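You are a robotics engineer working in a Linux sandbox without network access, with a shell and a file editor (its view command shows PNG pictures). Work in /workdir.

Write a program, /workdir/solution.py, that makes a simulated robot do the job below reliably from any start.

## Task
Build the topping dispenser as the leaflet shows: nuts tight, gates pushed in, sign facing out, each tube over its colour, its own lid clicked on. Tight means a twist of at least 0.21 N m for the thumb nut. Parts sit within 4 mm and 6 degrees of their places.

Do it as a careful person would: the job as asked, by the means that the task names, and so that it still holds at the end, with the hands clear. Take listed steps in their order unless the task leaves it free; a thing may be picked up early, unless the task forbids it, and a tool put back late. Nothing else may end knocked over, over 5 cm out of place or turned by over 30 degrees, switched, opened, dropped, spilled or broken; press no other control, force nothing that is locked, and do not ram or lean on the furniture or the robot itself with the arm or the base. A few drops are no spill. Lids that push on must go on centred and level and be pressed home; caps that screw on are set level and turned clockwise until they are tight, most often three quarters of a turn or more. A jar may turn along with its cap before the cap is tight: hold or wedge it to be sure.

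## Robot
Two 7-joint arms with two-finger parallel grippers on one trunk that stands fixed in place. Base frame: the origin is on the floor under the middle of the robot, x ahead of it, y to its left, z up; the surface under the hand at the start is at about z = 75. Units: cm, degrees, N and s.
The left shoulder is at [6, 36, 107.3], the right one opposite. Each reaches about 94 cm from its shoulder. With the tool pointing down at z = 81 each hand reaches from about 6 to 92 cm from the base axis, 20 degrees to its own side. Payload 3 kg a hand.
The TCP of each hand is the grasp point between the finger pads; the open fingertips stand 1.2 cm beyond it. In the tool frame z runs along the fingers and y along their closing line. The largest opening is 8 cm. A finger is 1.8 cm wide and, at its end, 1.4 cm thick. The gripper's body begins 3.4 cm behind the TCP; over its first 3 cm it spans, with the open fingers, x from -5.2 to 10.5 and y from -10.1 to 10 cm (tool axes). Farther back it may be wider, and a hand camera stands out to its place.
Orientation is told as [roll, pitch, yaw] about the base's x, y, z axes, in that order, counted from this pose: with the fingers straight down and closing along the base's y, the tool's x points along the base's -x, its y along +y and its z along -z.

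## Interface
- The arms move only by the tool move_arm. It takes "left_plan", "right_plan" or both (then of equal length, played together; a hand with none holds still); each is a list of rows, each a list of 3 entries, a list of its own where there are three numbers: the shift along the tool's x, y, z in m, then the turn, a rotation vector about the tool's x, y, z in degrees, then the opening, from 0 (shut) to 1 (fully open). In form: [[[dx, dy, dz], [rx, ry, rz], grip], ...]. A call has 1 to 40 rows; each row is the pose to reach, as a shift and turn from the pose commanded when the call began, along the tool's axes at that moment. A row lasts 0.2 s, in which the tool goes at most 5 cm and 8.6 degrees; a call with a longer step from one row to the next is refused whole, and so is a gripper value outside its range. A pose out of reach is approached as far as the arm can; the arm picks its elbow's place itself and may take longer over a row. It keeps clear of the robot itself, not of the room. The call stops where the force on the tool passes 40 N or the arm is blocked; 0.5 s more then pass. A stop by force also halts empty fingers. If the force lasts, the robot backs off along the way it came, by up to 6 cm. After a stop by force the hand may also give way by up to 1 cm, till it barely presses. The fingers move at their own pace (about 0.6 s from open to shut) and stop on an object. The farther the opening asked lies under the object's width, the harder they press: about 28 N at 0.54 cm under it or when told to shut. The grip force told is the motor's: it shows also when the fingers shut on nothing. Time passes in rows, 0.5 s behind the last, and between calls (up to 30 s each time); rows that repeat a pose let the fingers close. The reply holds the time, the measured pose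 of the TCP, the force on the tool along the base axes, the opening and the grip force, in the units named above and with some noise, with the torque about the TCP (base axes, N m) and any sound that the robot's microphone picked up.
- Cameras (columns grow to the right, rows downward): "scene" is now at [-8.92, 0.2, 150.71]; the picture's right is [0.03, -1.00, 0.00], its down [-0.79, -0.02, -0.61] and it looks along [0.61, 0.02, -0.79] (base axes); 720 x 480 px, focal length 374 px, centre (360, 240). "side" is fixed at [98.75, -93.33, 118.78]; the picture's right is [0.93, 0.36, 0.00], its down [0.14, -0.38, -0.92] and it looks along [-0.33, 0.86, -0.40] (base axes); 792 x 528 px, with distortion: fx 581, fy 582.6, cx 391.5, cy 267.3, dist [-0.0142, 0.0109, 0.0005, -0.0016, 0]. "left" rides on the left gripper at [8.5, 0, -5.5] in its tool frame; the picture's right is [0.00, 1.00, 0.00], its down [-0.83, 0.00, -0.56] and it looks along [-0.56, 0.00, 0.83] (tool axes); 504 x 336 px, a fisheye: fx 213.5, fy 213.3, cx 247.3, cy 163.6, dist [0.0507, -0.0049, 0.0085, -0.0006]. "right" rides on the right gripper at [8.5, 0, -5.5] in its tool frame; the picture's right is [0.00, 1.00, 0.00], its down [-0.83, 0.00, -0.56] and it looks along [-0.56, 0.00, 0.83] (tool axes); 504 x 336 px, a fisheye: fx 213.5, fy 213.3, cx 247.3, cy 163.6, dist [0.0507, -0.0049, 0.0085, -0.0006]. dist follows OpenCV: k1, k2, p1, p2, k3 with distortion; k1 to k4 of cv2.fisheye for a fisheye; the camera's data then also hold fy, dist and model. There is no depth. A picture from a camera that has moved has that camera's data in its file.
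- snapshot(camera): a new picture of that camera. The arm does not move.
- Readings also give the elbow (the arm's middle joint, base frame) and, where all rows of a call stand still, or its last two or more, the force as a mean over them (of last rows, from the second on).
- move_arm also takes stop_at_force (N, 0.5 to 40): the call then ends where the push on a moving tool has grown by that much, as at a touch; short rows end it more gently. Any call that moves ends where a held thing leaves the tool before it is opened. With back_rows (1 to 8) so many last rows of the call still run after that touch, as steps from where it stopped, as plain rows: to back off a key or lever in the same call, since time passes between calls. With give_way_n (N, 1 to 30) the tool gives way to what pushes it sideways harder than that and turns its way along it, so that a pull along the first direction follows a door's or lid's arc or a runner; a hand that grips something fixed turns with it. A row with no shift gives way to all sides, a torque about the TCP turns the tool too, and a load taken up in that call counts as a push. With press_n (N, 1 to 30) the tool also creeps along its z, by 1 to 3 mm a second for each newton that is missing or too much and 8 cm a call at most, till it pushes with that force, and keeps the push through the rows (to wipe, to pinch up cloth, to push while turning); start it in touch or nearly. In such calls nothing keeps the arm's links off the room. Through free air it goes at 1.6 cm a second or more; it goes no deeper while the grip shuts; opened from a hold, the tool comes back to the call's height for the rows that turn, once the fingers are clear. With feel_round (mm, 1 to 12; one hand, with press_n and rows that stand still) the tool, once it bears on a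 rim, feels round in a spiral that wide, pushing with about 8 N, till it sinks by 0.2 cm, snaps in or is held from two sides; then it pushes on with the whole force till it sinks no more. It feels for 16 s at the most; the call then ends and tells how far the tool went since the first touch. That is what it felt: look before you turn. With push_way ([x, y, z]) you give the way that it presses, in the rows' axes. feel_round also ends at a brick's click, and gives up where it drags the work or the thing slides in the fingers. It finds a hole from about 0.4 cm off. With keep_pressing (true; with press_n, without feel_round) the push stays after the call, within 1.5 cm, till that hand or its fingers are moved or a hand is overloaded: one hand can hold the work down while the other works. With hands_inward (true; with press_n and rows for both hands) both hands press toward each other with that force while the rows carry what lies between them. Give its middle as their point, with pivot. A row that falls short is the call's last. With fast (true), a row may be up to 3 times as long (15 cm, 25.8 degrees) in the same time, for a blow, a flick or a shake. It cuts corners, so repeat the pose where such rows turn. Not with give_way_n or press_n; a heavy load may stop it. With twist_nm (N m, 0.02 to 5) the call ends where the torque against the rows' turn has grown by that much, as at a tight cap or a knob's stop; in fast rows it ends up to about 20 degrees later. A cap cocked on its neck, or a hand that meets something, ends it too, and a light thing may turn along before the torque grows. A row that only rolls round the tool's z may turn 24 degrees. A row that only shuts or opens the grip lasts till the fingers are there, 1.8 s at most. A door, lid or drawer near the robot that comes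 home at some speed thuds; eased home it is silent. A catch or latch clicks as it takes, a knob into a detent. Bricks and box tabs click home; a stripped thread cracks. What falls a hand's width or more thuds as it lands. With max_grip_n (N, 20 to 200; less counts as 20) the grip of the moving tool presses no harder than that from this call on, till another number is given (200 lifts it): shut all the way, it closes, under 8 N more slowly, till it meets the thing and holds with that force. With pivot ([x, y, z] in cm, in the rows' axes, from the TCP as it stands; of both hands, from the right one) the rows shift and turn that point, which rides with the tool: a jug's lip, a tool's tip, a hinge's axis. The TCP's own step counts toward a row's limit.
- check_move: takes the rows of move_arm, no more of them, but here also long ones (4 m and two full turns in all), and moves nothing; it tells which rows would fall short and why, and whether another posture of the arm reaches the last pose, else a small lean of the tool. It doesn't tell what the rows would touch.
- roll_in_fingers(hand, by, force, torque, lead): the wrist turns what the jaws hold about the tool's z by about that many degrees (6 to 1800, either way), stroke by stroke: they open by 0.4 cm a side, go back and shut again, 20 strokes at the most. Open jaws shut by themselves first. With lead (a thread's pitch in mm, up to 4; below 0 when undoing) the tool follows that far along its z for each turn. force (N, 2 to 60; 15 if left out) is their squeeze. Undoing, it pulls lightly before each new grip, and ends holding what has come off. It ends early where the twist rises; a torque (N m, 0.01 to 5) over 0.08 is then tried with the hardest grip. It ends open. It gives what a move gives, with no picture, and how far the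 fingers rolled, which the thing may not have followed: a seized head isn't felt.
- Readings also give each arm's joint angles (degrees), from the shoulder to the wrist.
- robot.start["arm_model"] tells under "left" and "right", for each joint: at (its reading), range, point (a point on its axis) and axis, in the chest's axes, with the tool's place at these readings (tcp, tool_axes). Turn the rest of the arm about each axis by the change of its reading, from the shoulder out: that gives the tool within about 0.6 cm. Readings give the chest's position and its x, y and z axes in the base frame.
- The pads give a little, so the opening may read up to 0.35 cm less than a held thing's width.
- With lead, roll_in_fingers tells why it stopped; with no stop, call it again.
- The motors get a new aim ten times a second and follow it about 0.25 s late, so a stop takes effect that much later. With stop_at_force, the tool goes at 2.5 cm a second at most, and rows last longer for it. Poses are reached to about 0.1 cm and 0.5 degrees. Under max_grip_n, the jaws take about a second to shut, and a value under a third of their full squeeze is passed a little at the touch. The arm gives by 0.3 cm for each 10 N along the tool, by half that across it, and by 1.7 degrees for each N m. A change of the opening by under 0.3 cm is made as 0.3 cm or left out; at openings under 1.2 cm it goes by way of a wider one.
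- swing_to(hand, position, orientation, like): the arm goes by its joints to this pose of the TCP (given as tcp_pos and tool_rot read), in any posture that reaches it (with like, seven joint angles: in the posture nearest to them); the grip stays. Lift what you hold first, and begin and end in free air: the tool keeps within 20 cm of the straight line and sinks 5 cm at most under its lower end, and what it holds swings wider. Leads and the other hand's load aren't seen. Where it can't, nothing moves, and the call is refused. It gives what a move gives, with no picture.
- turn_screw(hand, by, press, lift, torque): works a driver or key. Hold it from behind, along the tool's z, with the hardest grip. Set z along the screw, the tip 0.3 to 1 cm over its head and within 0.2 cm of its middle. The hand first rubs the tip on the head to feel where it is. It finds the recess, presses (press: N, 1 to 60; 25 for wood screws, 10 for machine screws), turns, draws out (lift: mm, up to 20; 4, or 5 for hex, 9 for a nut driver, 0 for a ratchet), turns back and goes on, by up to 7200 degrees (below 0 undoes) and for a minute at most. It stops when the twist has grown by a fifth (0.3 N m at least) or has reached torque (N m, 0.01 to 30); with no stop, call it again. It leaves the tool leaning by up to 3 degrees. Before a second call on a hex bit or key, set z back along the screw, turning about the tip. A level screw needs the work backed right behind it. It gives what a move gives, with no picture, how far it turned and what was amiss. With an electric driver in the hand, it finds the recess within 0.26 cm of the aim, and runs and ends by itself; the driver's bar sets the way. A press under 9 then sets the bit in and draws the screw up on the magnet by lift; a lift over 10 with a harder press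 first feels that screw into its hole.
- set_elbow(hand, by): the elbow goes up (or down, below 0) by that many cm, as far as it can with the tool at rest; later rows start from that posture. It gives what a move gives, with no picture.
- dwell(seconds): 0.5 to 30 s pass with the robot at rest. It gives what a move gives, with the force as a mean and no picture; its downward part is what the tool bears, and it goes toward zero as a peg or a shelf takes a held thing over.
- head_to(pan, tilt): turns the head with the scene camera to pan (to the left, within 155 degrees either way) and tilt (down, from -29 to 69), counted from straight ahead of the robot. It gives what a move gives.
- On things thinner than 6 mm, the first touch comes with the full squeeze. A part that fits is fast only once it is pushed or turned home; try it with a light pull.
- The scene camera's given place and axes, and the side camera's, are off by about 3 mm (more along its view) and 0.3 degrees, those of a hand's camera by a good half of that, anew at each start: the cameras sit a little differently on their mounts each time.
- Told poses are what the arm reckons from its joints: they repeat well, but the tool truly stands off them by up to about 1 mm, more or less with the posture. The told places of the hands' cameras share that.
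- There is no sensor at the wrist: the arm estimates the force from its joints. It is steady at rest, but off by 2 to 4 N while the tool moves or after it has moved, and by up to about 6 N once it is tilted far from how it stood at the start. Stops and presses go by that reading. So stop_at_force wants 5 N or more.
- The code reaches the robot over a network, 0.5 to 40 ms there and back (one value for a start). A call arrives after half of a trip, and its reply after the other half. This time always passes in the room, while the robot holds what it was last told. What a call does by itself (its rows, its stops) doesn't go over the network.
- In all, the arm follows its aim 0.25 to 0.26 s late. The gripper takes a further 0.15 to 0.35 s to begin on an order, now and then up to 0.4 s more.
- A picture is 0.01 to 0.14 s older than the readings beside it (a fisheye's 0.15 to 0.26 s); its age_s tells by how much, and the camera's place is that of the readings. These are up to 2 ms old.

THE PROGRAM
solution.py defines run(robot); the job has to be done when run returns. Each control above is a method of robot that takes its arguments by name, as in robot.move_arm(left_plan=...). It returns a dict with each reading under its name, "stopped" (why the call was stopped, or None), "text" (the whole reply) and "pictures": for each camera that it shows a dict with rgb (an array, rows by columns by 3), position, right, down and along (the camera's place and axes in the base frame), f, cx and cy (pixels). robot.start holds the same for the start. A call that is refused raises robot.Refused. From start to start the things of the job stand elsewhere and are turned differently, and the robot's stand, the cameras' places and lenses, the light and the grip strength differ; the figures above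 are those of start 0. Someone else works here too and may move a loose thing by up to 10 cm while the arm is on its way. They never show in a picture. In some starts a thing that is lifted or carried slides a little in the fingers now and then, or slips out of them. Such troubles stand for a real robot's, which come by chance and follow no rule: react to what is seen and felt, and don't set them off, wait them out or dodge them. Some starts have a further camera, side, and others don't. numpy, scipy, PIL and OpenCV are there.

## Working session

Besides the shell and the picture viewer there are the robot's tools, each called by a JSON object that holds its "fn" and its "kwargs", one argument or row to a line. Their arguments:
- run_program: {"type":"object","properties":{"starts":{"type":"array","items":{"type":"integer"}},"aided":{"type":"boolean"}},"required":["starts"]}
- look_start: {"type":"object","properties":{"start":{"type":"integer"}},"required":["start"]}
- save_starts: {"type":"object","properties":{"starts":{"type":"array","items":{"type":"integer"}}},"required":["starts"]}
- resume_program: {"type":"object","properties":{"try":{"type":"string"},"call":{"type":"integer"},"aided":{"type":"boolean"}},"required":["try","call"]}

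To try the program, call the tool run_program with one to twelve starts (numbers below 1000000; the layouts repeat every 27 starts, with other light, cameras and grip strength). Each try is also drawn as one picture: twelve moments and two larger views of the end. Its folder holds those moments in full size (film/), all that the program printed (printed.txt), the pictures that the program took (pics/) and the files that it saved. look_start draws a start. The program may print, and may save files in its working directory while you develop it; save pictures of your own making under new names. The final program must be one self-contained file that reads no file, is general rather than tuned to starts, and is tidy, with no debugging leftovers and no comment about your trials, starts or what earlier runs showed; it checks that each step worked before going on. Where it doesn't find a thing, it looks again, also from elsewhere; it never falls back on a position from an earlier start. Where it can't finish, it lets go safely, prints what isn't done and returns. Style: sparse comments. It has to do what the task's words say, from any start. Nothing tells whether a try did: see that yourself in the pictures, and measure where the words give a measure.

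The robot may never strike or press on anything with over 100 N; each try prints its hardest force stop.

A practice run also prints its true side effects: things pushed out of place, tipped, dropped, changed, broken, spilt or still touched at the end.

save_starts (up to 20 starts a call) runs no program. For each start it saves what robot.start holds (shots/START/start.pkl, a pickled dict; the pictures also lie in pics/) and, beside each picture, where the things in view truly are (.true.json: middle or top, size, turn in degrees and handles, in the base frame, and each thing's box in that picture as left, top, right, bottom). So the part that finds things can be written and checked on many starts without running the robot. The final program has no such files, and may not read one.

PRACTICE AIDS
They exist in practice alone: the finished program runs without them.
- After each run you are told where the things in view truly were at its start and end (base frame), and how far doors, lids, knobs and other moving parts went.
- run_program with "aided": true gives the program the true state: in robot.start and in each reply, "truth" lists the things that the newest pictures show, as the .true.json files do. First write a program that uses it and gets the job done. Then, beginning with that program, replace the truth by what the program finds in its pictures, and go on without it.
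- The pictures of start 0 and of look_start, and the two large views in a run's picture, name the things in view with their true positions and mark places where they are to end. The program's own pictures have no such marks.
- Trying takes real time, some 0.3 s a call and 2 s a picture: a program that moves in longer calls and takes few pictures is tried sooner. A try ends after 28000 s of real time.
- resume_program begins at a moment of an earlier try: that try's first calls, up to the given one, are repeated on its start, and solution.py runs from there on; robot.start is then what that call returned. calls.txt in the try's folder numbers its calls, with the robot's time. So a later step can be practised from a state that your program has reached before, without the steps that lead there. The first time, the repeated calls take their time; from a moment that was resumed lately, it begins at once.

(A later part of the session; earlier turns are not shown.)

```bash
cd /workdir && cat src/60_plan.py; cat dev/harness.py dev/p_gate.py dev/short.py build.py
```

```text
# ---------------------------------------------------------------- planning

PITCHES = [0] + [side * angle for angle in (10, 15, 20, 30, 38, 45, 60, 75, 90, 105, 120, 135, 150) for side in SIDES]
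FURNITURE = (LEAFLET, EASEL_FOOT, RACK, HOLDER, SIGN)
IN_CLIPS = shift(0, CLIP_Y, BASE_TOP)
SIGN_SPAN, SIGN_LEAN, SIGN_SPLAY = 14.15, 23, 6
POST_GRIP_Z, POST_WIDTH, FRICTION_RADIUS = 8.9, 1.8, 13.6


@dataclass
class Seat:
    """Where a part belongs on its parent, how deep it goes in along which of its axes, and how much of that is stiff."""
    parent: Thing
    offset: np.ndarray
    depth: float
    stiff: float = 0.0
    axis: tuple = (0, 0, -1)

    def pose(self, short=0.0):
        return self.parent.pose @ self.offset @ shift(*-short * np.array(self.axis))

    @property
    def way(self):
        return self.pose()[:3, :3] @ self.axis


@dataclass
class Grasp:
    """A way to bring a part to a goal: take is the tool in the part's frame, hold the part in the tool's."""
    cost: float
    hand: Hand
    grip: Grip
    take: np.ndarray
    hold: np.ndarray
    goal: np.ndarray


class Site:
    """A pose in which a part is taken or put, with the best tool pose there for each way of holding it."""

    def __init__(self, rig, thing, pose, most_lean=50, ignored=()):
        self.rig, self.part, self.most_lean = rig, Thing(thing.kind, pose), most_lean
        self.things = rig.bench.others(thing, *rig.bench.riders(thing), *ignored)
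        self.stance = lru_cache(maxsize=None)(self.stance)

    def strain(self, hand, tool):
        if lean_of(tool) > self.most_lean + 3:
            return np.inf
        joints, slack = hand.posture(tool)[:2]
        if slack < 0.4 or (slack := min(slack, hand.slack(raised(tool, 12)))) < 0.4:
            return np.inf
        failures = [angle for distance, angle in (apart(pose, tool) for pose in hand.failures) if distance < 3]
        if len(failures) > 2:
            return np.inf
        return ((lean_of(tool) / 20) ** 2 + 1.5 / (slack + 0.5) + abs(joints[6]) / 400
                + max(-hand.side * tool[1, 3], 0) / 20 + sum(1 + 5 * ramp(angle, 90, 0) for angle in failures))

    def crowding(self, hand, tool, gap):
        own = hand.balls(tool, gap)
        if over_table(own) < 0.1 or self.rig.rooms(own, [self.part])[0] < 0.1:
            return np.inf
        rooms = self.rig.rooms(own, self.things)
        other = self.rig.other(hand)
        if rooms.min() < 0.35 or self.rig.arms_apart({hand: raised(tool, 20), other: other.rest}) < 2:
            return np.inf
        above = np.vstack([coarse(own) + (0, 0, height, 0) for height in range(0, 26, 3)])
        approach = self.rig.rooms(above, self.rig.bench.tall).min()
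        return np.inf if approach < 0.2 else (np.maximum(2 - rooms, 0) ** 2).sum() + (3 - approach) ** 2 / 2

    def stance(self, hand, grip, yaw, pitch):
        hold = pointing_down(grip.centre, yaw, pitch)
        tools = [self.part.pose @ symmetry @ hold for symmetry in self.part.kind.symmetries]
        best = np.inf, None
        for strain, k in sorted((self.strain(hand, tool), k) for k, tool in enumerate(tools)):
            if strain >= best[0]:
                break
            cost = strain + self.crowding(hand, tools[k], grip.width + grip.play)
            if cost < best[0]:
                best = cost, tools[k]
        return best

    def open(self):
        return any(self.stance(hand, grip, yaw, pitch)[1] is not None for pitch in PITCHES
                   for grip in self.part.kind.grips for hand in self.rig.hands for yaw in grip.yaws)


def post_of(stand, side):
    return apply(stand, (side * POST_X, ROW_Y, POST_GRIP_Z))


def swivelled(pose, pivot, angle):
    return shift(*pivot) @ turn(z=angle) @ shift(*-pivot) @ pose


def towed(stand, side, goal):
    """The stand's poses as one post is drawn straight to where it is in the goal."""
    way, poses = post_of(goal, side) - post_of(stand, side), [stand]
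    count = int(np.linalg.norm(way)) + 1
    for _ in range(count):
        post = post_of(poses[-1], side)
        lever = (post - poses[-1][:3, 3]) * (1, 1, 0)
        spin = np.cross(lever, way / count)[2] / (FRICTION_RADIUS ** 2 + lever @ lever)
        poses.append(shift(*way / count) @ swivelled(poses[-1], post, np.degrees(spin)))
    return poses


def swung(stand, side, goal):
    """The stand's poses as one post is led round the other till the stand is turned like the goal."""
    angle = wrapped(yaw_of(goal) - yaw_of(stand))
    return [swivelled(stand, post_of(stand, -side), part) for part in np.linspace(0, angle, int(abs(angle) / 2) + 2)]


class Planner:
    """Chooses grasps, stopovers and the stand's place. It moves nothing."""

    def __init__(self, rig):
        self.rig, self.bench = rig, rig.bench

    def site(self, thing, pose=None, most_lean=50):
        return Site(self.rig, thing, thing.pose if pose is None else pose, most_lean)

    def grasp(self, source, target):
        best = None
        for pitch, grip, hand in itertools.product(PITCHES, source.part.kind.grips, self.rig.hands):
            if abs(abs(pitch) - tilt_of(target.part.pose)) > target.most_lean + 3:
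                continue
            for yaw in grip.yaws:
                bound = (best.cost if best else 1000) - grip.cost
                if ((abs(pitch) - tilt_of(target.part.pose)) / 20) ** 2 < bound:
                    first, take = source.stance(hand, grip, yaw, pitch)
                    second, put = target.stance(hand, grip, yaw, pitch) if first < bound else (np.inf, None)
                    if first + second < bound:
                        best = Grasp(first + second + grip.cost, hand, grip, inverse(source.part.pose) @ take,
                                     inverse(put) @ target.part.pose, target.part.pose)
        return best

    def resting_places(self, thing, rest, near, reserved=(), yaw_step=30):
        kind = thing.kind
        things = [self.bench.wall, *self.bench.others(thing), *reserved]
        for point in self.bench.free_spots(thing, near, reserved):
            for yaw in range(0, max(kind.period, 1) if tilt_of(rest) < 1 else 360, yaw_step):
                pose = shift(*point) @ turn(z=yaw) @ rest
                skin = apply(pose, thinned(kind.shape.skin, 150))
                if on_table(self.bench.table, skin, 2) and self.rig.rooms(balls(skin, 0.01), things).min() > 1.5:
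                    yield pose

    def righting(self, thing, site):
        """A move that leaves a tipped part less tipped where it lies."""
        kind, pose = thing.kind, site.part.pose
        for tilt in sorted({0, *kind.rights_itself, *(round(tilt_of(way)) for way in kind.tipped)}):
            if tilt < tilt_of(pose) - 20:
                goal = pose @ turn(*tilt_axis(pose) * (tilt - tilt_of(pose)))
                if grasp := self.grasp(site, self.site(thing, raised(kind.resting(goal), TABLE_Z))):
                    return grasp
        return None

    def stopover(self, thing, target=None, reserved=()):
        """A move to a place on the table from which the target is in reach, or where the part can be righted."""
        source, kind = self.site(thing), thing.kind
        near = [thing.centre, target.part.centre if target else (55, thing.centre[1], TABLE_Z)]
        if tilt_of(thing.pose) > 20:
            near += [(55, thing.centre[1] / 2, TABLE_Z)]
        leaning = [turn(*angle * tilt_axis(thing.pose)) for angle in kind.rights_itself]
        ways = [way for way in (*leaning, *kind.tipped) if tilt_of(way) < tilt_of(thing.pose) + 5]
        for rest in [np.eye(4), *map(kind.resting, ways)]:
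            options = []
            for pose in itertools.islice(self.resting_places(thing, rest, near, reserved), 400):
                site = self.site(thing, pose)
                first = second = self.grasp(source, site)
                if first and tilt_of(rest) > 40:
                    second = self.righting(thing, site)
                elif first and target and tilt_of(thing.pose) < 20:
                    second = self.grasp(site, target)
                if second:
                    options.append((first.cost + second.cost + 0.1 * len(options), first))
                if len(options) == 6:
                    break
            if options:
                return min(options, key=lambda option: option[0])[1]
        return None

    def parking(self, hand):
        """A free place on the table for a hand's load as it is held."""
        thing = hand.load
        rests = [np.eye(4), *map(thing.kind.resting, thing.kind.tipped)]
        for rest in sorted(rests, key=lambda rest: lean_of(rest @ inverse(hand.hold))):
            for pose in itertools.islice(self.resting_places(thing, rest, [thing.centre]), 400):
                for symmetry in thing.kind.symmetries:
                    site, tool = self.site(thing, pose @ symmetry), pose @ symmetry @ inverse(hand.hold)
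                    if site.strain(hand, tool) < np.inf and site.crowding(hand, raised(tool, 0.3), hand.gap + 1) < 5:
                        return pose @ symmetry
        raise Trouble(f"there is no place to put the {thing.kind.name} down")

    def crowders(self, thing):
        """The fewest loose neighbours that have to go before a thing can be taken."""
        loose = [other for other in self.bench.others(thing) if other.kind in SMALL and not other.parent]
        near = sorted(loose, key=lambda other: np.linalg.norm(other.centre - thing.centre) - other.kind.shape.radius)
        groups = (group for count in range(4) for group in itertools.combinations(near[:5], count))
        return next((group for group in groups if Site(self.rig, thing, thing.pose, 50, group).open()), ())

    def sign_team(self, stand, wider=0.0):
        """The tools in the sign's frame as the backs of two open fingers press on its ends, clear of the bridge."""
        ends = {hand: hand.side * np.sign(stand[1, 0]) for hand in self.rig.hands}
        return {hand: pointing_down((end * (SIGN_SPAN + wider), -1.25, 2.75), 90 - end * SIGN_SPLAY, -SIGN_LEAN)
                for hand, end in ends.items()}

    def stand_slack(self, stand):
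        """The least reach that the arms have to spare in the steps, with the stand in this pose."""
        slack = min(hand.slack(raised(stand @ IN_CLIPS @ offset, height))
                    for hand, offset in self.sign_team(stand).items() for height in (0, 8))
        for x, z in itertools.product((-POST_X, 0, POST_X), (4, 30)):
            if slack > 0:
                tool = pointing_down(apply(stand, (x, 0, z)))
                slack = min(slack, max(hand.slack(tool) for hand in self.rig.hands) - 2)
        return slack

    def roomy(self, stand, room):
        tools = {hand: stand @ IN_CLIPS @ offset for hand, offset in self.sign_team(stand).items()}
        own = np.vstack([hand.balls(tool, FULLY_OPEN) for hand, tool in tools.items()])
        things = [self.bench.wall, *self.bench.every(LEAFLET, RACK)]
        turning = np.vstack([circle(*post_of(stand, side) + 7 * UP, 10.8, 2)[:, :3] for side in SIDES])
        return (self.rig.rooms(np.vstack([own, balls(turning, 0.1)]), things).min() > room
                and self.rig.arms_apart(tools) > 1 + room)

    def post_grip(self, poses, side):
        """A hand and its path that lead a post through the stand's poses, closing along the way."""
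        posts = np.array([post_of(pose, side) for pose in poses])
        headings = [np.degrees(np.arctan2(y, x)) for x, y, _ in np.gradient(posts, axis=0)]
        things = [self.bench.wall, *self.bench.every(*FURNITURE, TUBE)]
        for pitch, hand, yaw in itertools.product((0, -15, 15, -30, 30), self.rig.hands, (-90, 90)):
            path = [pointing_down(post, heading + yaw, pitch) for post, heading in zip(posts, headings)]
            checked = path[::3] + [path[-1], raised(path[0], 8), raised(path[-1], 8)]
            if (all(hand.slack(tool) > 0.8 for tool in checked)
                    and all(self.rig.rooms(hand.balls(tool, 4), things).min() > 0.8 for tool in checked)):
                return hand, path
        return None, None

    def in_the_way(self, poses, margin=1.5):
        things = self.bench.others(self.bench.the(STAND))
        skins = [thing.surface(int(12 * thing.kind.shape.radius)) for thing in things]
        points, base = np.vstack(skins), STAND.shape.solids[0]
        room = np.min([base.distance(apply(inverse(pose), points) * (1, 1, 0)) for pose in poses[::-3]], axis=0)
        owners = np.repeat(np.arange(len(things)), list(map(len, skins)))
        before = base.distance(apply(inverse(poses[0]), points) * (1, 1, 0))
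        return [things[k] for k in np.unique(owners[room < np.minimum(margin, before - 0.2)])]

    def stand_move(self):
        """The post to draw first, the goal, the poses on the way and the parts to clear, for the easiest move."""
        stand = self.bench.the(STAND).pose

        def length(goal):
            return sum(np.linalg.norm(post_of(goal, side) - post_of(stand, side)) for side in SIDES)

        goals = [shift(x, y, stand[2, 3]) @ turn(z=side * 90 + yaw) for x in np.arange(48, 77, 1.5)
                 for y in range(-24, 25, 2) for side in SIDES for yaw in range(-30, 31, 10)]
        least, best = np.inf, None
        for goal in sorted(goals, key=length):
            if length(goal) >= least:
                break
            if self.stand_slack(goal) < 2 or not self.roomy(goal, 1.5):
                continue
            for side in SIDES:
                first = towed(stand, side, goal)
                second = swung(first[-1], -side, goal)
                blocking = self.in_the_way(first + second)
                cost = length(goal) + sum(np.inf if thing.kind in FURNITURE else 5 + 2 * thing.kind.shape.radius
                                          for thing in blocking)
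                if cost < least and self.post_grip(first, side)[0] and self.post_grip(second, -side)[0]:
                    least, best = cost, (side, goal, first + second, blocking)
        if best is None:
            raise Trouble("there is no place for the stand")
        return best

    def sign_in_reach(self, sign, pose, margin=1.2):
        """Whether both hands can take the sign in this pose and bring it over the clips."""
        stand = self.bench.the(STAND).pose
        team, things = self.sign_team(stand), [self.bench.wall, *self.bench.others(*self.bench.every(SIGN, HOLDER))]
        tools = {hand: pose @ offset for hand, offset in self.sign_team(stand, 1).items()}
        return (all(hand.slack(raised(tool, height)) > margin for hand, tool in tools.items() for height in (0, 6))
                and all(self.rig.rooms(hand.balls(tool, FULLY_OPEN), things).min() > margin for hand, tool in tools.items())
                and self.rig.arms_apart(tools) > 1.5 + margin
                and self.rig.route(team, raised(pose, 2), raised(stand @ IN_CLIPS, 3), sign) is not None)

    def holder_move(self, holder, sign):
        """A move of the holder that brings the sign within reach of both hands."""
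        source = self.site(holder, most_lean=20)
        for pose in self.resting_places(holder, np.eye(4), [holder.centre], yaw_step=15):
            if self.sign_in_reach(sign, pose @ IN_HOLDER) and (grasp := self.grasp(source, self.site(holder, pose))):
                return grasp
        return None


# ---- practice harness
import time, pickle, traceback
cv2.setNumThreads(1)
np.set_printoptions(suppress=True, linewidth=200, precision=2)
KINDS = {k.name: k for k in list(globals().values()) + LIDS if isinstance(k, Kind)}
_S = dict(file=None, t0=time.time(), calls=0, pics=0, quiet=False)
def log(*a):
    if _S['quiet']: return
    text = ' '.join('%.2f' % x if isinstance(x, (float, np.floating)) else str(x) for x in a)
    if _S['file'] is None: print(text)
    else: print('[%d %ds]' % (_S['calls'], time.time() - _S['t0']), text, file=_S['file'], flush=True)
def P(pose): return '(%.2f %.2f %.2f|%.1f t%.1f)' % (*pose[:3, 3], yaw_of(pose), tilt_of(pose))
def dump(bench):
    if _S['file']:
        pickle.dump([(t.kind.name, t.pose, t.score, t.flavour) for t in [bench.table, bench.wall] + bench.things], open('bench_%04d.pkl' % _S['calls'], 'wb'))
def undump(rows):
    b = Bench.__new__(Bench); b.table, b.wall, *b.things = [Thing(KINDS[r[0]], np.array(r[1]), *r[2:4]) for r in rows]; rim = b.table.surface()[:, :2]; b.area = rim.min(0) - 2, rim.max(0) + 2; return b
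def overlay(v, things, s=2, box=None, gamma=.8):
    im = cv2.resize(np.clip(255 * (v.rgb[..., ::-1] / 255) ** gamma, 0, 255).astype('u1'), None, fx=s, fy=s, interpolation=cv2.INTER_CUBIC)
    v = copy.copy(v); v.carried = []
    for t in things:
        m = Matches(v, t.kind.shape, t.pose, 4, [(u.kind.shape, u.pose) for u in things if u is not t])
        tr = m.trust() / m.weight
        for p, w in zip(m.pixels, tr): cv2.circle(im, tuple(np.round((p + .5) * s - .5).astype(int).tolist()), 1 if s > 1 else 0, (0, 255, 0) if w > .4 else (0, 0, 255), -1)
    return im if box is None else im[box[1] * s:box[3] * s, box[0] * s:box[2] * s]
_call, _look = Rig.call, Rig.look
def _flush(rig):
    last = _S.pop('view', None)
    if last and _S['file']:
        n, v, hand, gap = last
        with open('views.pkl', 'ab') as f:
            pickle.dump(dict(call=n, pic=_S['pics'], hand=hand.name, tool=v.tool, mount=inverse(v.tool) @ v.pose, gap=gap, grey=v.grey,
                things=[(t.kind.name, t.pose, t.score, t.flavour) for t in [rig.bench.table, rig.bench.wall] + rig.bench.things] if rig.bench else None), f)
def _logged(self, control, **a):
    _flush(self)
    r = _call(self, control, **a); _S['calls'] += 1
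    extra = [l for l in r['text'].split('\n') if l and not l.startswith(('left_', 'right_', 'chest', 'head', 'clock'))]
    opts = {k: v for k, v in a.items() if not k.endswith('_plan')}
    if control != 'snapshot' and (r['stopped'] or opts):
        h = a.get('hand') or ('left' if 'left_plan' in a else 'right')
        log('   ', control, {k: np.round(v, 2).tolist() if isinstance(v, (list, float)) else v for k, v in opts.items()}, h, self.reply[h + '_tcp_pos'], 'F', self.reply[h + '_contact_force'], 'T', self.reply[h + '_ft_torque'], 'gap', self.reply[h + '_finger_gap'], ' | '.join(extra)[:400])
    elif any('sound' in l.lower() or 'heard' in l.lower() for l in extra): log('   ', control, ' | '.join(extra)[:300])
    return r
def _looked(self, hand):
    v = _look(self, hand); _S['rig'] = self; _S['pics'] += 1; _S['view'] = (_S['calls'], v, hand, hand.gap); return v
Rig.call, Rig.look = _logged, _looked
_run = run
def run(robot):
    _S['file'] = open('log.txt', 'w'); _S['t0'] = time.time(); _S['calls'] = _S['pics'] = 0
    st = globals().get('RESUME')
    if st:
        _S['calls'] = st['calls']; fake = dict(right=[1, 0, 0], down=[0, 1, 0], along=[0, 0, 1], position=[0, 0, 0])
        robot.start.update(pictures=dict(left=fake, right=fake), arm_model=dict(left=st['hands'][0][3], right=st['hands'][1][3]))
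    try: (globals().get('practice') or _run)(robot)
    except Exception: log(traceback.format_exc()); print(traceback.format_exc()[-250:])
    if 'rig' in _S: _flush(_S['rig'])
    log('end; cpu', time.process_time())

def _state(b):
    T = [b.bench.table, b.bench.wall] + b.bench.things
    return dict(step=_S['step'], calls=_S['calls'], reply={k: v for k, v in b.rig.reply.items() if k.startswith(('left_', 'right_', 'chest'))}, things=[(t.kind.name, t.pose, t.score, t.flavour, T.index(t.parent) if t.parent else None) for t in T], area=b.bench.area,
        fitted={(k.name, p): T.index(t) for (k, p), t in b.fitted.items()}, hands=[(h.mount, h.grey, h.opening, h.model) for h in b.rig.hands],
        rest={k: v for k, v in vars(b).items() if isinstance(v, np.ndarray)})
def restore(b, st):
    b.bench = b.rig.bench = undump(st['things']); b.bench.area = st['area']; b.planner = Planner(b.rig)
    T = [b.bench.table, b.bench.wall] + b.bench.things
    for t, r in zip(T, st['things']): t.parent = T[r[4]] if r[4] else None
    b.fitted = {(KINDS[k], p): T[i] for (k, p), i in st['fitted'].items()}
    for h, r in zip(b.rig.hands, st['hands']): h.mount, h.grey, h.opening, h.model = r
    vars(b).update(st['rest'])
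def skip(b, name):
    _S['step'] = _S.get('step', -1) + 1
    st = globals().get('RESUME')
    if st and _S['step'] < st['step'] or _S['step'] > globals().get('LAST', 99) + 1 or _S['step'] in globals().get('SKIP', ()): return True
    if st and _S['step'] == st['step']: restore(b, st)
    log('STEP', _S['step'], name)
    if b.bench: pickle.dump(_state(b), open('state_%02d.pkl' % _S['step'], 'wb'))
    return _S['step'] > globals().get('LAST', 99)
def practice(robot):
    b=Builder(robot); restore(b,RESUME); rig=b.rig; pl=b.planner
    seat=Seat(b.fitted[VALVE,-1],shift(0,-.65,2.72),5.03,axis=(0,1,0))
    direct=lambda t:pl.grasp(pl.site(t),pl.site(t,seat.pose(),20))
    g=min(b.bench.every(GATE),key=lambda t:(direct(t) or Grasp(99,*[0]*5)).cost)
    hand=b.take(g,lambda:direct(g)).hand; b.aim(hand,seat); o=rig.other(hand)
    mouth=apply(seat.parent.pose,(0,-3,3))
    for back,pitch,z in itertools.product((13,15,18),(-25,-15,0),(-3,0,3)):
        pose=pointing_down(mouth+(1,-back,z),90,pitch)
        ok=rig.route(o.alone,o.pose,pose) and rig.arms_apart({o:pose})>1 and rig.rooms(o.balls(pose,8),b.bench.things).min()>1
        if ok: break
    log('side',back,pitch,z,bool(ok))
    if ok: rig.travel(o,pose,8.); rig.look(o)
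    def rep(n): log(n,(inverse(seat.pose())@hand.load.pose)[:3,3],rotvec(inverse(seat.pose())@hand.load.pose),'F',hand.reading('contact_force'),'T',hand.reading('ft_torque'))
    up=0.02
    rig.settle_at(hand,raised(seat.pose(5.3),up)@inverse(hand.hold)); rep('up'); rig.look(o)
    for s in (4.9,4.7,4.5,4.3,4.1,3.8,3.5,3,2.5,2,1.5,1,.6,.3,0,-.2):
        goal=raised(seat.pose(s),up)@inverse(hand.hold)
        t=rig.play({hand:between(hand.pose,goal,.1,5)+[goal]*3},stop_at_force=30); rep('%.1f %s'%(s,t))
        if s in (4.5,4.1,3,1.5,0): rig.look(o)
    rig.look(hand); b.release(hand); rig.look(o); rig.look(hand)
SKIP=(2,3,4,5,7,8,9,10)
"""python build.py [final] [extra.py]: concatenates src/*.py; lines ending in #DEV are kept only in practice builds."""
import sys,glob,re
final='final' in sys.argv
text=''.join(open(f).read() for f in sorted(glob.glob('/workdir/src/[0-9]*.py')))
if final: text=''.join(l for l in text.splitlines(True) if not l.rstrip().endswith('#DEV'))
else:
    text='import os\nos.environ.update(OPENBLAS_NUM_THREADS="1", OMP_NUM_THREADS="1")\n'+text
    text+=open('/workdir/dev/harness.py').read()
    for f in sys.argv[1:]: text+='RESUME = pickle.loads(%r)\n'%open(f,'rb').read() if f.endswith('.pkl') else 'LAST = %s\n'%f if f.isdigit() else open(f).read()
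compile(text,'solution.py','exec'); open('/workdir/solution.py','w').write(text); print(len(text.splitlines()),'lines')
```

```bash
cd /workdir && cat src/30_view.py src/40_find.py; cat dev/ed.py dev/sl.sh dev/ov.py
```

```text
# ---------------------------------------------------------------- pictures and edge fitting

PLAN_FOCAL, PLAN_HALF = 170, 290
COLOURS = ("grey", "black", "filled", "orange", "wood", *FLAVOURS)


def ramp(value, zero, one):
    return np.clip((value - zero) / (one - zero), 0, 1)


def likeness(colour, tone):
    """How well tones (logarithms of RGB over the table's grey) match a named colour."""
    red, green, blue = tone[..., 0], tone[..., 1], tone[..., 2]
    redness, yellowness, light = red - green, (red + green) / 2 - blue, (red + green + blue) / 3
    hue, chroma = np.degrees(np.arctan2(yellowness, redness)), np.hypot(redness, yellowness)
    if colour == "grey":
        return ramp(chroma, 0.34, 0.22) * ramp(light, -1.1, -0.6)
    if colour == "black":
        return ramp(chroma, 0.3, 0.18) * ramp(light, -0.15, -0.55)
    if colour == "filled":
        return np.max([likeness(name, tone) for name in ("black", "pink", "green")], axis=0)
    low, high, least = {"pink": (-25, 20, 0.25), "brown": (25, 65, 0.12), "orange": (40, 75, 0.65),
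                        "wood": (55, 88, 0.28), "green": (98, 170, 0.25)}[colour]
    match = ramp(hue, low - 10, low) * ramp(hue, high + 10, high) * ramp(chroma, 0.55 * least, least)
    if colour == "orange":
        return match * ramp(redness, 0.25, 0.36)
    return match * ramp(light, -0.1, -0.45) if colour == "brown" else match


def fingertip_edges():
    """The sharp edges of the open hand's black pads, in the tool frame."""
    ends = [((0.88, 4.15, 1.0), (0.88, 4.7, 1.0)), ((0.88, 4.917, 0.9), (0.88, 4.933, -0.35)),
            ((0.6, 4.771, -0.55), (-0.7, 4.765, -0.55)), ((-0.88, 4.1, -0.48), (-0.88, 4.6, -0.48))]
    return np.vstack([segment(*np.array(pair) * (1, side, 1), 0.1) for side in SIDES for pair in ends])


PADS = Shape([], [fingertip_edges()], step=0.2)


@lru_cache(maxsize=None)
def hand_outline(gap):
    solids = [Box(span(2.6), span(10.3), (-10, -3.2))]
    for side in SIDES:
        solids += [Box(span(1.1), (side * (gap / 2 - 0.1), side * (gap / 2 + 1.6)), (-1, 1.35)),
                   Box(span(1.3), (side * gap / 2, side * (gap / 2 + 2.6)), (-3.4, -0.3))]
    return Shape(solids)


class View:
    """A picture from a hand's fisheye camera."""

    def __init__(self, picture, tool, mount, gap, grey=None):
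        self.tool, self.pose, self.hand = tool, tool @ mount, hand_outline(round(gap, 1))
        self.focal = np.array([picture["f"], picture["fy"]], np.float32)
        self.middle = np.array([picture["cx"], picture["cy"]], np.float32)
        self.lens = np.array([*picture["dist"][::-1], 1], np.float32)
        self.rgb = cv2.GaussianBlur(np.asarray(picture["rgb"], np.float32), (0, 0), 0.6)
        self.grey = np.median(self.rgb[:200, 80:-80], axis=(0, 1)) if grey is None else grey
        self.carried = []

    def in_tool_frame(self):
        view = copy.copy(self)
        view.tool, view.pose, view.carried = np.eye(4), inverse(self.tool) @ self.pose, []
        return view

    def remount(self, correction):
        self.pose = self.pose @ correction
        vars(self).pop("plan", None)

    @property
    def eye(self):
        return self.pose[:3, 3]

    def pixels(self, local):
        off_axis = np.hypot(local[..., 0], local[..., 1]) + 1e-6
        angle = np.minimum(np.arctan2(off_axis, local[..., 2]), 1.6)
        scale = angle * np.polyval(self.lens, angle * angle) / off_axis
        return local[..., :2] * scale[..., None] * self.focal + self.middle

    def project(self, points):
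        return self.pixels(apply(inverse(self.pose), points))

    def covers(self, pixels, border=3):
        height, width = self.rgb.shape[:2]
        offset = (pixels - self.middle) / self.focal
        return ((pixels[..., 0] > border) & (pixels[..., 0] < width - 1 - border) & (pixels[..., 1] > border)
                & (pixels[..., 1] < height - 1 - border)
                & (np.hypot(offset[..., 0], offset[..., 1]) < 1.15 - border / self.focal[0]))

    def unhidden(self, points, blockers):
        keep = np.ones(len(points), bool)
        for shape, pose in [(self.hand, self.tool), *self.carried, *blockers]:
            way, offset = points - self.eye, apply(pose, shape.centre) - self.eye
            nearest = way * np.clip(way @ offset / (way ** 2).sum(1), 0, 1)[:, None]
            close = keep & (np.linalg.norm(nearest - offset, axis=1) < shape.radius)
            if close.any():
                keep[close] = ~shape.hides(apply(inverse(pose), points[close]), apply(inverse(pose), self.eye))
        return keep

    def sees(self, points, blockers):
        return self.covers(self.project(points)) & self.unhidden(points, blockers)

    def tones(self, pixels):
        rgb = cv2.remap(self.rgb, pixels.astype(np.float32), None, cv2.INTER_LINEAR)
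        return np.log((rgb + 12) / (self.grey + 12))

    def plan_mask(self, things):
        mask = np.ones((2 * PLAN_HALF, 2 * PLAN_HALF), np.uint8)
        for thing in things:
            for corners in thing.kind.shape.hulls:
                rays = apply(thing.pose, corners) - self.eye
                pixels = rays[:, 1::-1] / np.maximum(-rays[:, 2:], 1) * PLAN_FOCAL + PLAN_HALF
                cv2.fillConvexPoly(mask, cv2.convexHull(np.round(pixels).astype(np.int32)), 0)
        return cv2.erode(mask, None, iterations=2)

    @cached_property
    def plan(self):
        """The picture's colours and edges as if the camera had looked straight down, weighted by steepness."""
        marks = (np.arange(2 * PLAN_HALF, dtype=np.float32) - PLAN_HALF) / PLAN_FOCAL
        rays = np.stack(np.broadcast_arrays(marks[:, None], marks, np.float32(-1)), -1)
        pixels = self.pixels(rays @ self.pose[:3, :3].astype(np.float32))
        few = rays[2::4, 2::4]
        hidden = ~self.unhidden(self.eye + 30 * few.reshape(-1, 3), [])
        hidden = cv2.dilate(hidden.reshape(few.shape[:2]).astype(np.uint8), None).repeat(4, 0).repeat(4, 1)
        weight, tones = (self.covers(pixels) & (hidden == 0)) / (rays ** 2).sum(-1) ** 2, self.tones(pixels)
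        layers = {colour: (likeness(colour, tones) * weight * 255 + 0.5).astype(np.uint8) for colour in COLOURS}
        along_x, along_y = [cv2.Scharr(tones, -1, k, 1 - k) / 32 for k in (0, 1)]
        doubled = np.dstack([(along_y ** 2 - along_x ** 2).mean(2), (-2 * along_x * along_y).mean(2)])
        doubled *= (255 * weight / (np.linalg.norm(doubled, axis=2) + 0.02 ** 2))[..., None]
        return dict(layers, weight=(255 * weight + 0.5).astype(np.uint8), edges=np.round(doubled).astype(np.int16))


class Matches:
    """The image edges that lie near the visible edges of a shape."""

    def __init__(self, view, shape, pose, reach, blockers=()):
        edges = PADS.lines[0] if shape is PADS else shape.outline(apply(inverse(pose), view.eye))
        points = apply(pose, edges[:, :3])
        pixels = view.project(points)
        along = view.project(apply(pose, edges[:, :3] + 0.02 * edges[:, 3:6])) - pixels
        length = np.linalg.norm(along, axis=1) + 1e-9
        keep = view.covers(pixels, reach + 2)
        keep &= length > 0.3 * 0.02 * view.focal[0] / np.linalg.norm(points - view.eye, axis=1)
        if shape is not PADS:
            keep[keep] = view.unhidden(points[keep], blockers)
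        self.view, self.edges, self.pixels = view, edges[keep], pixels[keep]
        along = along[keep] / length[keep, None]
        self.normals = along[:, ::-1] * [1, -1]
        self.weight = np.minimum(1, length[keep] / 0.02 * shape.step / 4)
        self.offsets = self.gains = self.merits = np.zeros((0, 2 + reach // 3))
        if keep.any():
            self._scan(along, reach)

    def _scan(self, along, reach):
        steps = np.arange(-reach - 1, reach + 1.01, 0.5)
        grid = self.pixels[:, None] + steps[:, None] * self.normals[:, None]
        profile = np.mean([cv2.remap(self.view.rgb, (grid + side * along[:, None]).astype(np.float32), None,
                                     cv2.INTER_CUBIC) for side in (-1.2, 0, 1.2)], axis=0)
        slope = np.sqrt(((profile[:, 2:] - profile[:, :-2]) ** 2).mean(2))
        left, mid, right = slope[:, :-2], slope[:, 1:-1], slope[:, 2:]
        peak = (mid > left) & (mid >= right)
        offsets = steps[2:-2] + np.where(peak, 0.25 * (left - right) / (left - 2 * mid + right - 1e-9), 0)
        power = np.where(peak, mid / (1.5 + 0.015 * profile[:, 2:-2].mean(2)), 0) ** 2
        gains = self.weight[:, None] * power / (power + 1 + 0.1 * cv2.dilate(power, np.ones((1, 13), np.uint8)))
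        strongest = np.argsort(-power, axis=1)[:, :self.offsets.shape[1]]
        self.offsets, self.gains, self.merits = [np.take_along_axis(values, strongest, 1)
                                                 for values in (offsets, gains, gains * (power / 25) ** 0.3)]

    def across(self, pixels):
        return ((pixels - self.pixels) * self.normals).sum(1)

    def trust(self, moved=0.0, width=1.0):
        return (self.gains * np.exp(-0.5 * ((self.offsets.T - moved).T / width) ** 2)).max(1)


def settle(matches, moved, sigma, prior, widths, starts=1, scatter=1.0):
    """Robust least squares, from some starts, for the change that puts model edges on image edges.

    moved(change) gives the edge points' movements across their edges, one array for each Matches.
    """
    free = np.flatnonzero(sigma)
    base = np.concatenate(moved(0 * sigma))
    jacobian = np.column_stack([(np.concatenate(moved(0.01 * sigma * np.eye(len(sigma))[k])) - base) / 0.01
                                for k in free])
    offsets = np.concatenate([match.offsets for match in matches]) - base[:, None]
    merits = 0.5 * np.concatenate([match.merits for match in matches])
    if starts > 1 and len(base) > 300:
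        jacobian, offsets, merits = [thinned(rows, 300) for rows in (jacobian, offsets, merits * len(base) / 300)]
    centre, rows = prior[free] / sigma[free], np.arange(len(offsets))
    changes = np.random.default_rng(0).normal(0, scatter, (starts, len(free))) * np.linspace(0, 1, starts)[:, None] ** 0.5
    for width in np.repeat(widths, 3):
        misses = (offsets / width).astype(np.float32) - (changes @ jacobian.T / width).astype(np.float32)[..., None]
        pulls = merits.astype(np.float32) * np.exp(-0.5 * np.minimum(misses ** 2, 50))
        trust, target = pulls.max(2), offsets[rows, pulls.argmax(2)]
        scores = trust.sum(1) - (changes - centre) ** 2 @ np.full(len(free), 0.5)
        weighted = trust[:, None] * jacobian.T
        changes = np.linalg.solve(weighted @ jacobian + np.eye(len(free)),
                                  weighted @ target[..., None] + centre[:, None])[..., 0]
    change = 0 * sigma
    change[free] = changes[scores.argmax()] * sigma[free]
    return change


def agreement(matches, width=1.0):
    return sum(match.trust(width=width).sum() for match in matches) / (sum(match.weight.sum() for match in matches) + 3)


def fit(shape, guess, views, sigma, blockers=(), reach=6, about=(0, 0, 0), starts=1):
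    """Refines a pose by its edges, turning it about one of its points. Also gives the share of the edges found."""
    pose = guess = guess @ shift(*about)
    back = inverse(shift(*about))
    rounds = (reach, [3, 2, 1.2][:2 + (starts > 1)], starts, 1), (6, [1.8, 1.2, 0.9], 1 + starts // 6, 0.2), (4, [1, 0.7], 1, 0)
    for search, *options in rounds:
        matches = [Matches(view, shape, pose @ back, search, blockers) for view in views]

        def moved(change):
            return [match.across(match.view.project(apply(nudged(pose, change) @ back, match.edges[:, :3])))
                    for match in matches]

        pose = nudged(pose, settle(matches, moved, np.array(sigma, float), difference(pose, guess), *options))
    return pose @ back, agreement([Matches(view, shape, pose @ back, 4, blockers) for view in views])


def align_with_fingertips(views):
    """Shifts the camera of some open-handed views so that the fingertips appear where they are."""
    matches = [Matches(view.in_tool_frame(), PADS, np.eye(4), 16) for view in views]

    def trust(error):
        return sum(match.trust(match.across(match.view.project(match.edges[:, :3] + error)), 1.2).sum()
                   for match in matches)

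    marks = spread(-0.6, 0.6, 0.06)
    error = np.array(max(itertools.product((-0.2, 0, 0.2), marks, marks), key=trust))
    for view in views:
        view.remount(shift(*-error @ matches[0].view.pose[:3, :3]))


def calibrate(cameras, things):
    """Corrects cameras, each a list of open-handed views, so that they agree on the things and the fingertips."""
    sigma = np.array([[0.1, 0.1, 0.15, 0.2, 0.2, 0.2]] * len(cameras) + [[0.2, 0.2, 0, 0, 0, 1]] * len(things))
    for widths in ([2.5, 1.8], [1.4, 1], [0.8]):
        sightings = []
        for c, views in enumerate(cameras):
            sightings += [(c, c, Matches(view, PADS, view.tool, 5)) for view in views[:6]]
            for t, thing in enumerate(things, len(cameras)):
                blockers = [(other.kind.shape, other.pose) for other in things if other is not thing]
                sightings += [(c, t, Matches(view, thing.kind.shape, thing.pose, 5, blockers)) for view in views
                              if np.linalg.norm(view.eye - thing.centre) < 50 and tilt_of(thing.pose) < 1
                              and thing.kind.shape.radius < 19]

        def moved(change):
            changes, result = change.reshape(-1, 6), []
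            for c, t, match in sightings:
                pixels = match.pixels
                if changes[[c, t]].any():
                    place = match.view.tool if t == c else nudged(things[t - len(cameras)].pose, changes[t])
                    camera = match.view.pose @ nudged(np.eye(4), changes[c])
                    pixels = match.view.pixels(apply(inverse(camera) @ place, match.edges[:, :3]))
                result.append(match.across(pixels))
            return result

        best = settle([match for _, _, match in sightings], moved, sigma.ravel(), 0 * sigma.ravel(), widths)
        for views, change in zip(cameras, best.reshape(-1, 6)):
            for view in views:
                view.remount(nudged(np.eye(4), change))
        for thing, change in zip(things, best.reshape(-1, 6)[len(cameras):]):
            thing.pose = nudged(thing.pose, change)


# ---------------------------------------------------------------- finding things

class Sweep:
    """The edges and colours of several views, laid over each other level by level on a grid."""
    CELL = 0.35
    BINS = 12
    TOP = 13

    def __init__(self, views, low, high, masked=()):
        self.views, self.low = views, np.array(low, float)
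        self.size = np.ceil((high - self.low) / self.CELL).astype(int)
        self.masks = [view.plan_mask(masked) for view in views]
        self.planes = {}

    def blend(self, level, layer):
        total = np.int16(0)
        for view, mask in zip(self.views, self.masks):
            zoom = PLAN_FOCAL / max(view.eye[2] - TABLE_Z - level * self.CELL, 2)
            corner = (self.low - view.eye[:2]) * zoom + PLAN_HALF
            mapping = np.array([[zoom * self.CELL, 0, corner[1]], [0, zoom * self.CELL, corner[0]]])
            total = total + cv2.warpAffine(cv2.copyTo(view.plan[layer], mask), mapping, self.size[::-1].tolist(),
                                           flags=cv2.INTER_LINEAR | cv2.WARP_INVERSE_MAP)
        return total

    def plane(self, level, layer):
        """In per cent, a colour's share, or for a number the evidence of edges that run that way."""
        planes = self.planes.setdefault(level, {})
        if not planes:
            planes["scale"] = 100 / (self.blend(level, "weight") + np.float32(8))
        if layer in COLOURS and layer not in planes:
            planes[layer] = (self.blend(level, layer) * planes["scale"]).astype(np.int8)
        elif layer not in planes:
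            first, second = [part * planes["scale"] for part in cv2.split(self.blend(level, "edges"))]
            for k, angle in enumerate(np.linspace(0, 2 * np.pi, self.BINS, endpoint=False, dtype=np.float32)):
                planes[k] = (first * np.cos(angle) + second * np.sin(angle)).astype(np.int8)
        return planes[layer]

    def total(self, cells, layers, low, high):
        result = np.zeros(high - low, np.int16)
        for (x, y, level), layer in zip(cells.tolist(), layers):
            x0, y0 = low[0] + x, low[1] + y
            part = self.plane(level, layer)[max(x0, 0):max(high[0] + x, 0), max(y0, 0):max(high[1] + y, 0)]
            x0, y0 = max(-x0, 0), max(-y0, 0)
            result[x0:x0 + part.shape[0], y0:y0 + part.shape[1]] += part
        return result / np.float32(100 * len(cells))

    def proposals(self, kind, rest, count, centre=None, reach=None, yaws=None):
        """The likeliest poses of a kind that lies as rest says, but anywhere and turned any way."""
        shape = kind.shape
        rest = shift(*-apply(rest, shape.centre)[:2]) @ rest
        edges, (spots, colours) = shape.outline(apply(inverse(rest), [0, 0, 60])), shape.painted(None, 60)
        edges = thinned(edges[apply(rest, edges[:, :3])[:, 2] < self.TOP], 150)
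        spots, colours = [part[apply(rest, spots)[:, 2] < self.TOP] for part in (spots, colours)]
        low, high = np.zeros(2, int), self.size
        if centre is not None:
            low, high = [np.clip((centre[:2] + side * reach - self.low) / self.CELL, 0, self.size).astype(int)
                         for side in SIDES]
            if (low == high).any():
                return []
        yaws = yaws or (0, max(kind.period, 1) if abs(rest[2, 2]) > 0.99 else 360)
        best, best_yaw = np.full(high - low, -1, np.float32), np.zeros(high - low, np.float32)
        for yaw in np.arange(*yaws, np.degrees(0.6 / shape.radius)):
            pose = turn(z=yaw) @ rest
            ways = edges[:, 3:] @ pose[:3, :3].T
            bins = np.round(np.arctan2(ways[:, 1], ways[:, 0]) / np.pi * self.BINS).astype(int) % self.BINS
            score = self.total(np.round(apply(pose, edges[:, :3]) / self.CELL).astype(int), bins.tolist(), low, high)
            score *= 0.1 + self.total(np.round(apply(pose, spots) / self.CELL).astype(int), colours, low, high)
            best_yaw[score > best] = yaw
            np.maximum(best, score, out=best)
        peaks = np.argwhere(best == cv2.dilate(best, np.ones((7, 7), np.uint8)))
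        peaks = peaks[np.argsort(-best[tuple(peaks.T)])[:count]]
        return [(best[x, y], shift(*self.low + (low + (x, y)) * self.CELL, TABLE_Z) @ turn(z=best_yaw[x, y]) @ rest)
                for x, y in peaks]


ON_TABLE = (0.4, 0.4, 0, 0, 0, 4)


def best_views(shape, pose, views, blockers, count):
    points = apply(pose, thinned(shape.skin, 30))
    worth = [view.sees(points, blockers).mean() / np.linalg.norm(points.mean(0) - view.eye) for view in views]
    return [views[k] for k in np.argsort(worth)[::-1][:count] if worth[k] >= 0.3 * max(worth)]


def colour_match(shape, pose, views, blockers):
    matches = []
    for view in views:
        points, colours = shape.painted(apply(inverse(pose), view.eye), 200)
        points = apply(pose, points)
        pixels, seen = view.project(points), view.sees(points, blockers)
        for colour in set(colours):
            chosen = seen & (colours == colour)
            if chosen.any():
                matches.extend(likeness(colour, view.tones(pixels[None, chosen]))[0])
    return sum(matches) / (len(matches) + 2)


def examine(kind, guess, views, others, sigma=ON_TABLE, **search):
    """Fits a kind near a guess. The thing's score tells how well it matches the pictures."""
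    blockers = [(other.kind.shape, other.pose) for other in others]
    views = best_views(kind.shape, guess, views, blockers, 4 if kind.shape.radius < 8 else 8)
    guesses = [guess] + [guess @ twin for twin in kind.twins if sigma is ON_TABLE]
    pose, edges = max((fit(kind.shape, each, views, sigma, blockers, **search) for each in guesses), key=lambda f: f[1])
    return Thing(kind, pose, edges * colour_match(kind.shape, pose, views, blockers) ** 0.5)


def overlaps(thing, others, depth=0.25):
    for other in others:
        if other.kind in (RACK, HOLDER) and thing.pose[2, 3] > TABLE_Z + 0.4 and tilt_of(thing.pose) < 5:
            continue
        offset = np.linalg.norm(thing.centre - other.centre)
        if offset < thing.kind.shape.radius + other.kind.shape.radius:
            for first, second in ((thing, other), (other, thing)):
                distances = first.distance(second.surface(400))
                if offset < 2.2 or distances.min() < -depth or (distances < 0).mean() > 0.5 * depth:
                    return True
    return False


def candidates(kind, rests, sweep, known, table, count):
    found = []
    for rest in rests:
        free = (pose for _, pose in sweep.proposals(kind, rest, 60)
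                if on_table(table, pose[:3, 3]) and not overlaps(Thing(kind, pose), known, 0.6))
        found += [examine(kind, pose, sweep.views, known) for pose in itertools.islice(free, count)]
    return found


def in_rack(kinds, rack, sweep, known):
    found = []
    for kind, (x, y, _, floor) in itertools.product(kinds & {TUBE, VALVE}, RACK_HOLES):
        for _, pose in sweep.proposals(kind, shift(z=floor), 1, apply(rack.pose, (x, y, 0)), 1):
            found.append(examine(kind, pose, sweep.views, known))
    return found


def on_table(table, points, border=0.0):
    return (np.abs(apply(inverse(table.pose), points)[..., :2]) < TABLE_HALF - border).all()


def accept(found, wanted, known, least):
    """Moves the best of the found things that don't run into each other from wanted to known."""
    for thing in sorted(found, key=lambda thing: -thing.score):
        if thing.score >= least and thing.kind in wanted and not overlaps(thing, known):
            wanted.remove(thing.kind)
            known.append(thing)


def colourfulness(sign, views, blockers):
    """The evidence that the sign's front shows a pink and a green label; below zero where it is seen blank."""
    points, total = apply(sign, [[(middle + x, -0.25, 1.8) for x in spread(-2.4, 2.4, 0.2)] for middle in (0, 6)]), 0
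    for view in views:
        pink, green = view.tones(view.project(points)) @ [1, -1, 0]
        seen = view.sees(points[0], blockers) & view.sees(points[1], blockers)
        total += max(-unit(view.eye - sign[:3, 3]) @ sign[:3, 1], 0) ** 2 * (pink - green - 0.17) @ seen
    return total


def pinkness(tube, views, others):
    """Ranks a tube's filling from green (low) to pink (high). The wall is clear only where seen face on."""
    blockers = [(other.kind.shape, other.pose) for other in others if other is not tube]
    wall = np.vstack([circle(0, 0, z, 2.5, 0.5)[:, :3] for z in (3.6, 4.6, 5.6, 6.6)])
    points, normals = apply(tube.pose, wall), wall * [0.4, 0.4, 0] @ tube.pose[:3, :3].T
    values, weights = [], []
    for view in views:
        way, pixels = view.eye - points, view.project(points)
        facing = np.maximum((way * normals).sum(1) / np.linalg.norm(way, axis=1), 0)
        weights.append(facing ** 4 * view.sees(points, blockers) + 1e-9)
        values.append(view.tones(pixels[None])[0] @ [0.75, -1.25, 0.5])
    return np.average(values, weights=weights)
def ed(p,*pairs):
    p='/workdir/'+p if '/' in p else __import__('glob').glob(f'/workdir/src/{p}*.py')[0]; s=open(p).read()
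    for a,b in zip(pairs[::2],pairs[1::2]):
        assert s.count(a)>=1,(p,a); s=s.replace(a,b)
    open(p,'w').write(s)
def cut(p,a,b,new=''):
    p=__import__('glob').glob(f'/workdir/src/{p}*.py')[0]; s=open(p).read(); i=s.index(a); j=s.index(b,i+1) if b else len(s)
    open(p,'w').write(s[:i]+new+s[j:])
#!/bin/bash
# short log: drops routine lines
W=${W:-330} /workdir/dev/lg.sh /workdir/runs/$1 "$2" | grep '^\[' | awk '/ take /{t=1} /gripped/{t=0; if(!ENVIRON["G"])next} /refit/{if(t&&$NF>0.4)next} /max_grip_n|set_elbow|swing_to/{if(!/TOUCH|stopped|ound|eard/)next} /saf/{if(!/TOUCH|stopped|ound|eard/)next} {print}' | sed -E "s/\{'hand[^}]*\} //; s/, width=[0-9.]+//"
exec(open('/workdir/dev/lib.py').read())
# ov.py run calls... [box=l,t,r,b] [s=2] [c=2] [raw=1]
o=dict(a.split('=') for a in sys.argv if '=' in a); R=records(sys.argv[1]); ims=[]
for c in [int(a) for a in sys.argv[2:] if '=' not in a]:
    c=min(R,key=lambda k:abs(k-c)); v,b=rview(R[c]); im=overlay(v,[] if 'raw' in o else [t for t in b.things if np.linalg.norm(t.centre-v.eye)<float(o.get('d',35))],int(o.get('s',2)),eval(o.get('box','None')),float(o.get('g',.7)))
    cv2.putText(im,str(c),(5,18),0,.6,(0,255,255),2); ims.append(im)
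mont(ims,'/tmp/m.png',min(len(ims),int(o.get('c',2))))
```

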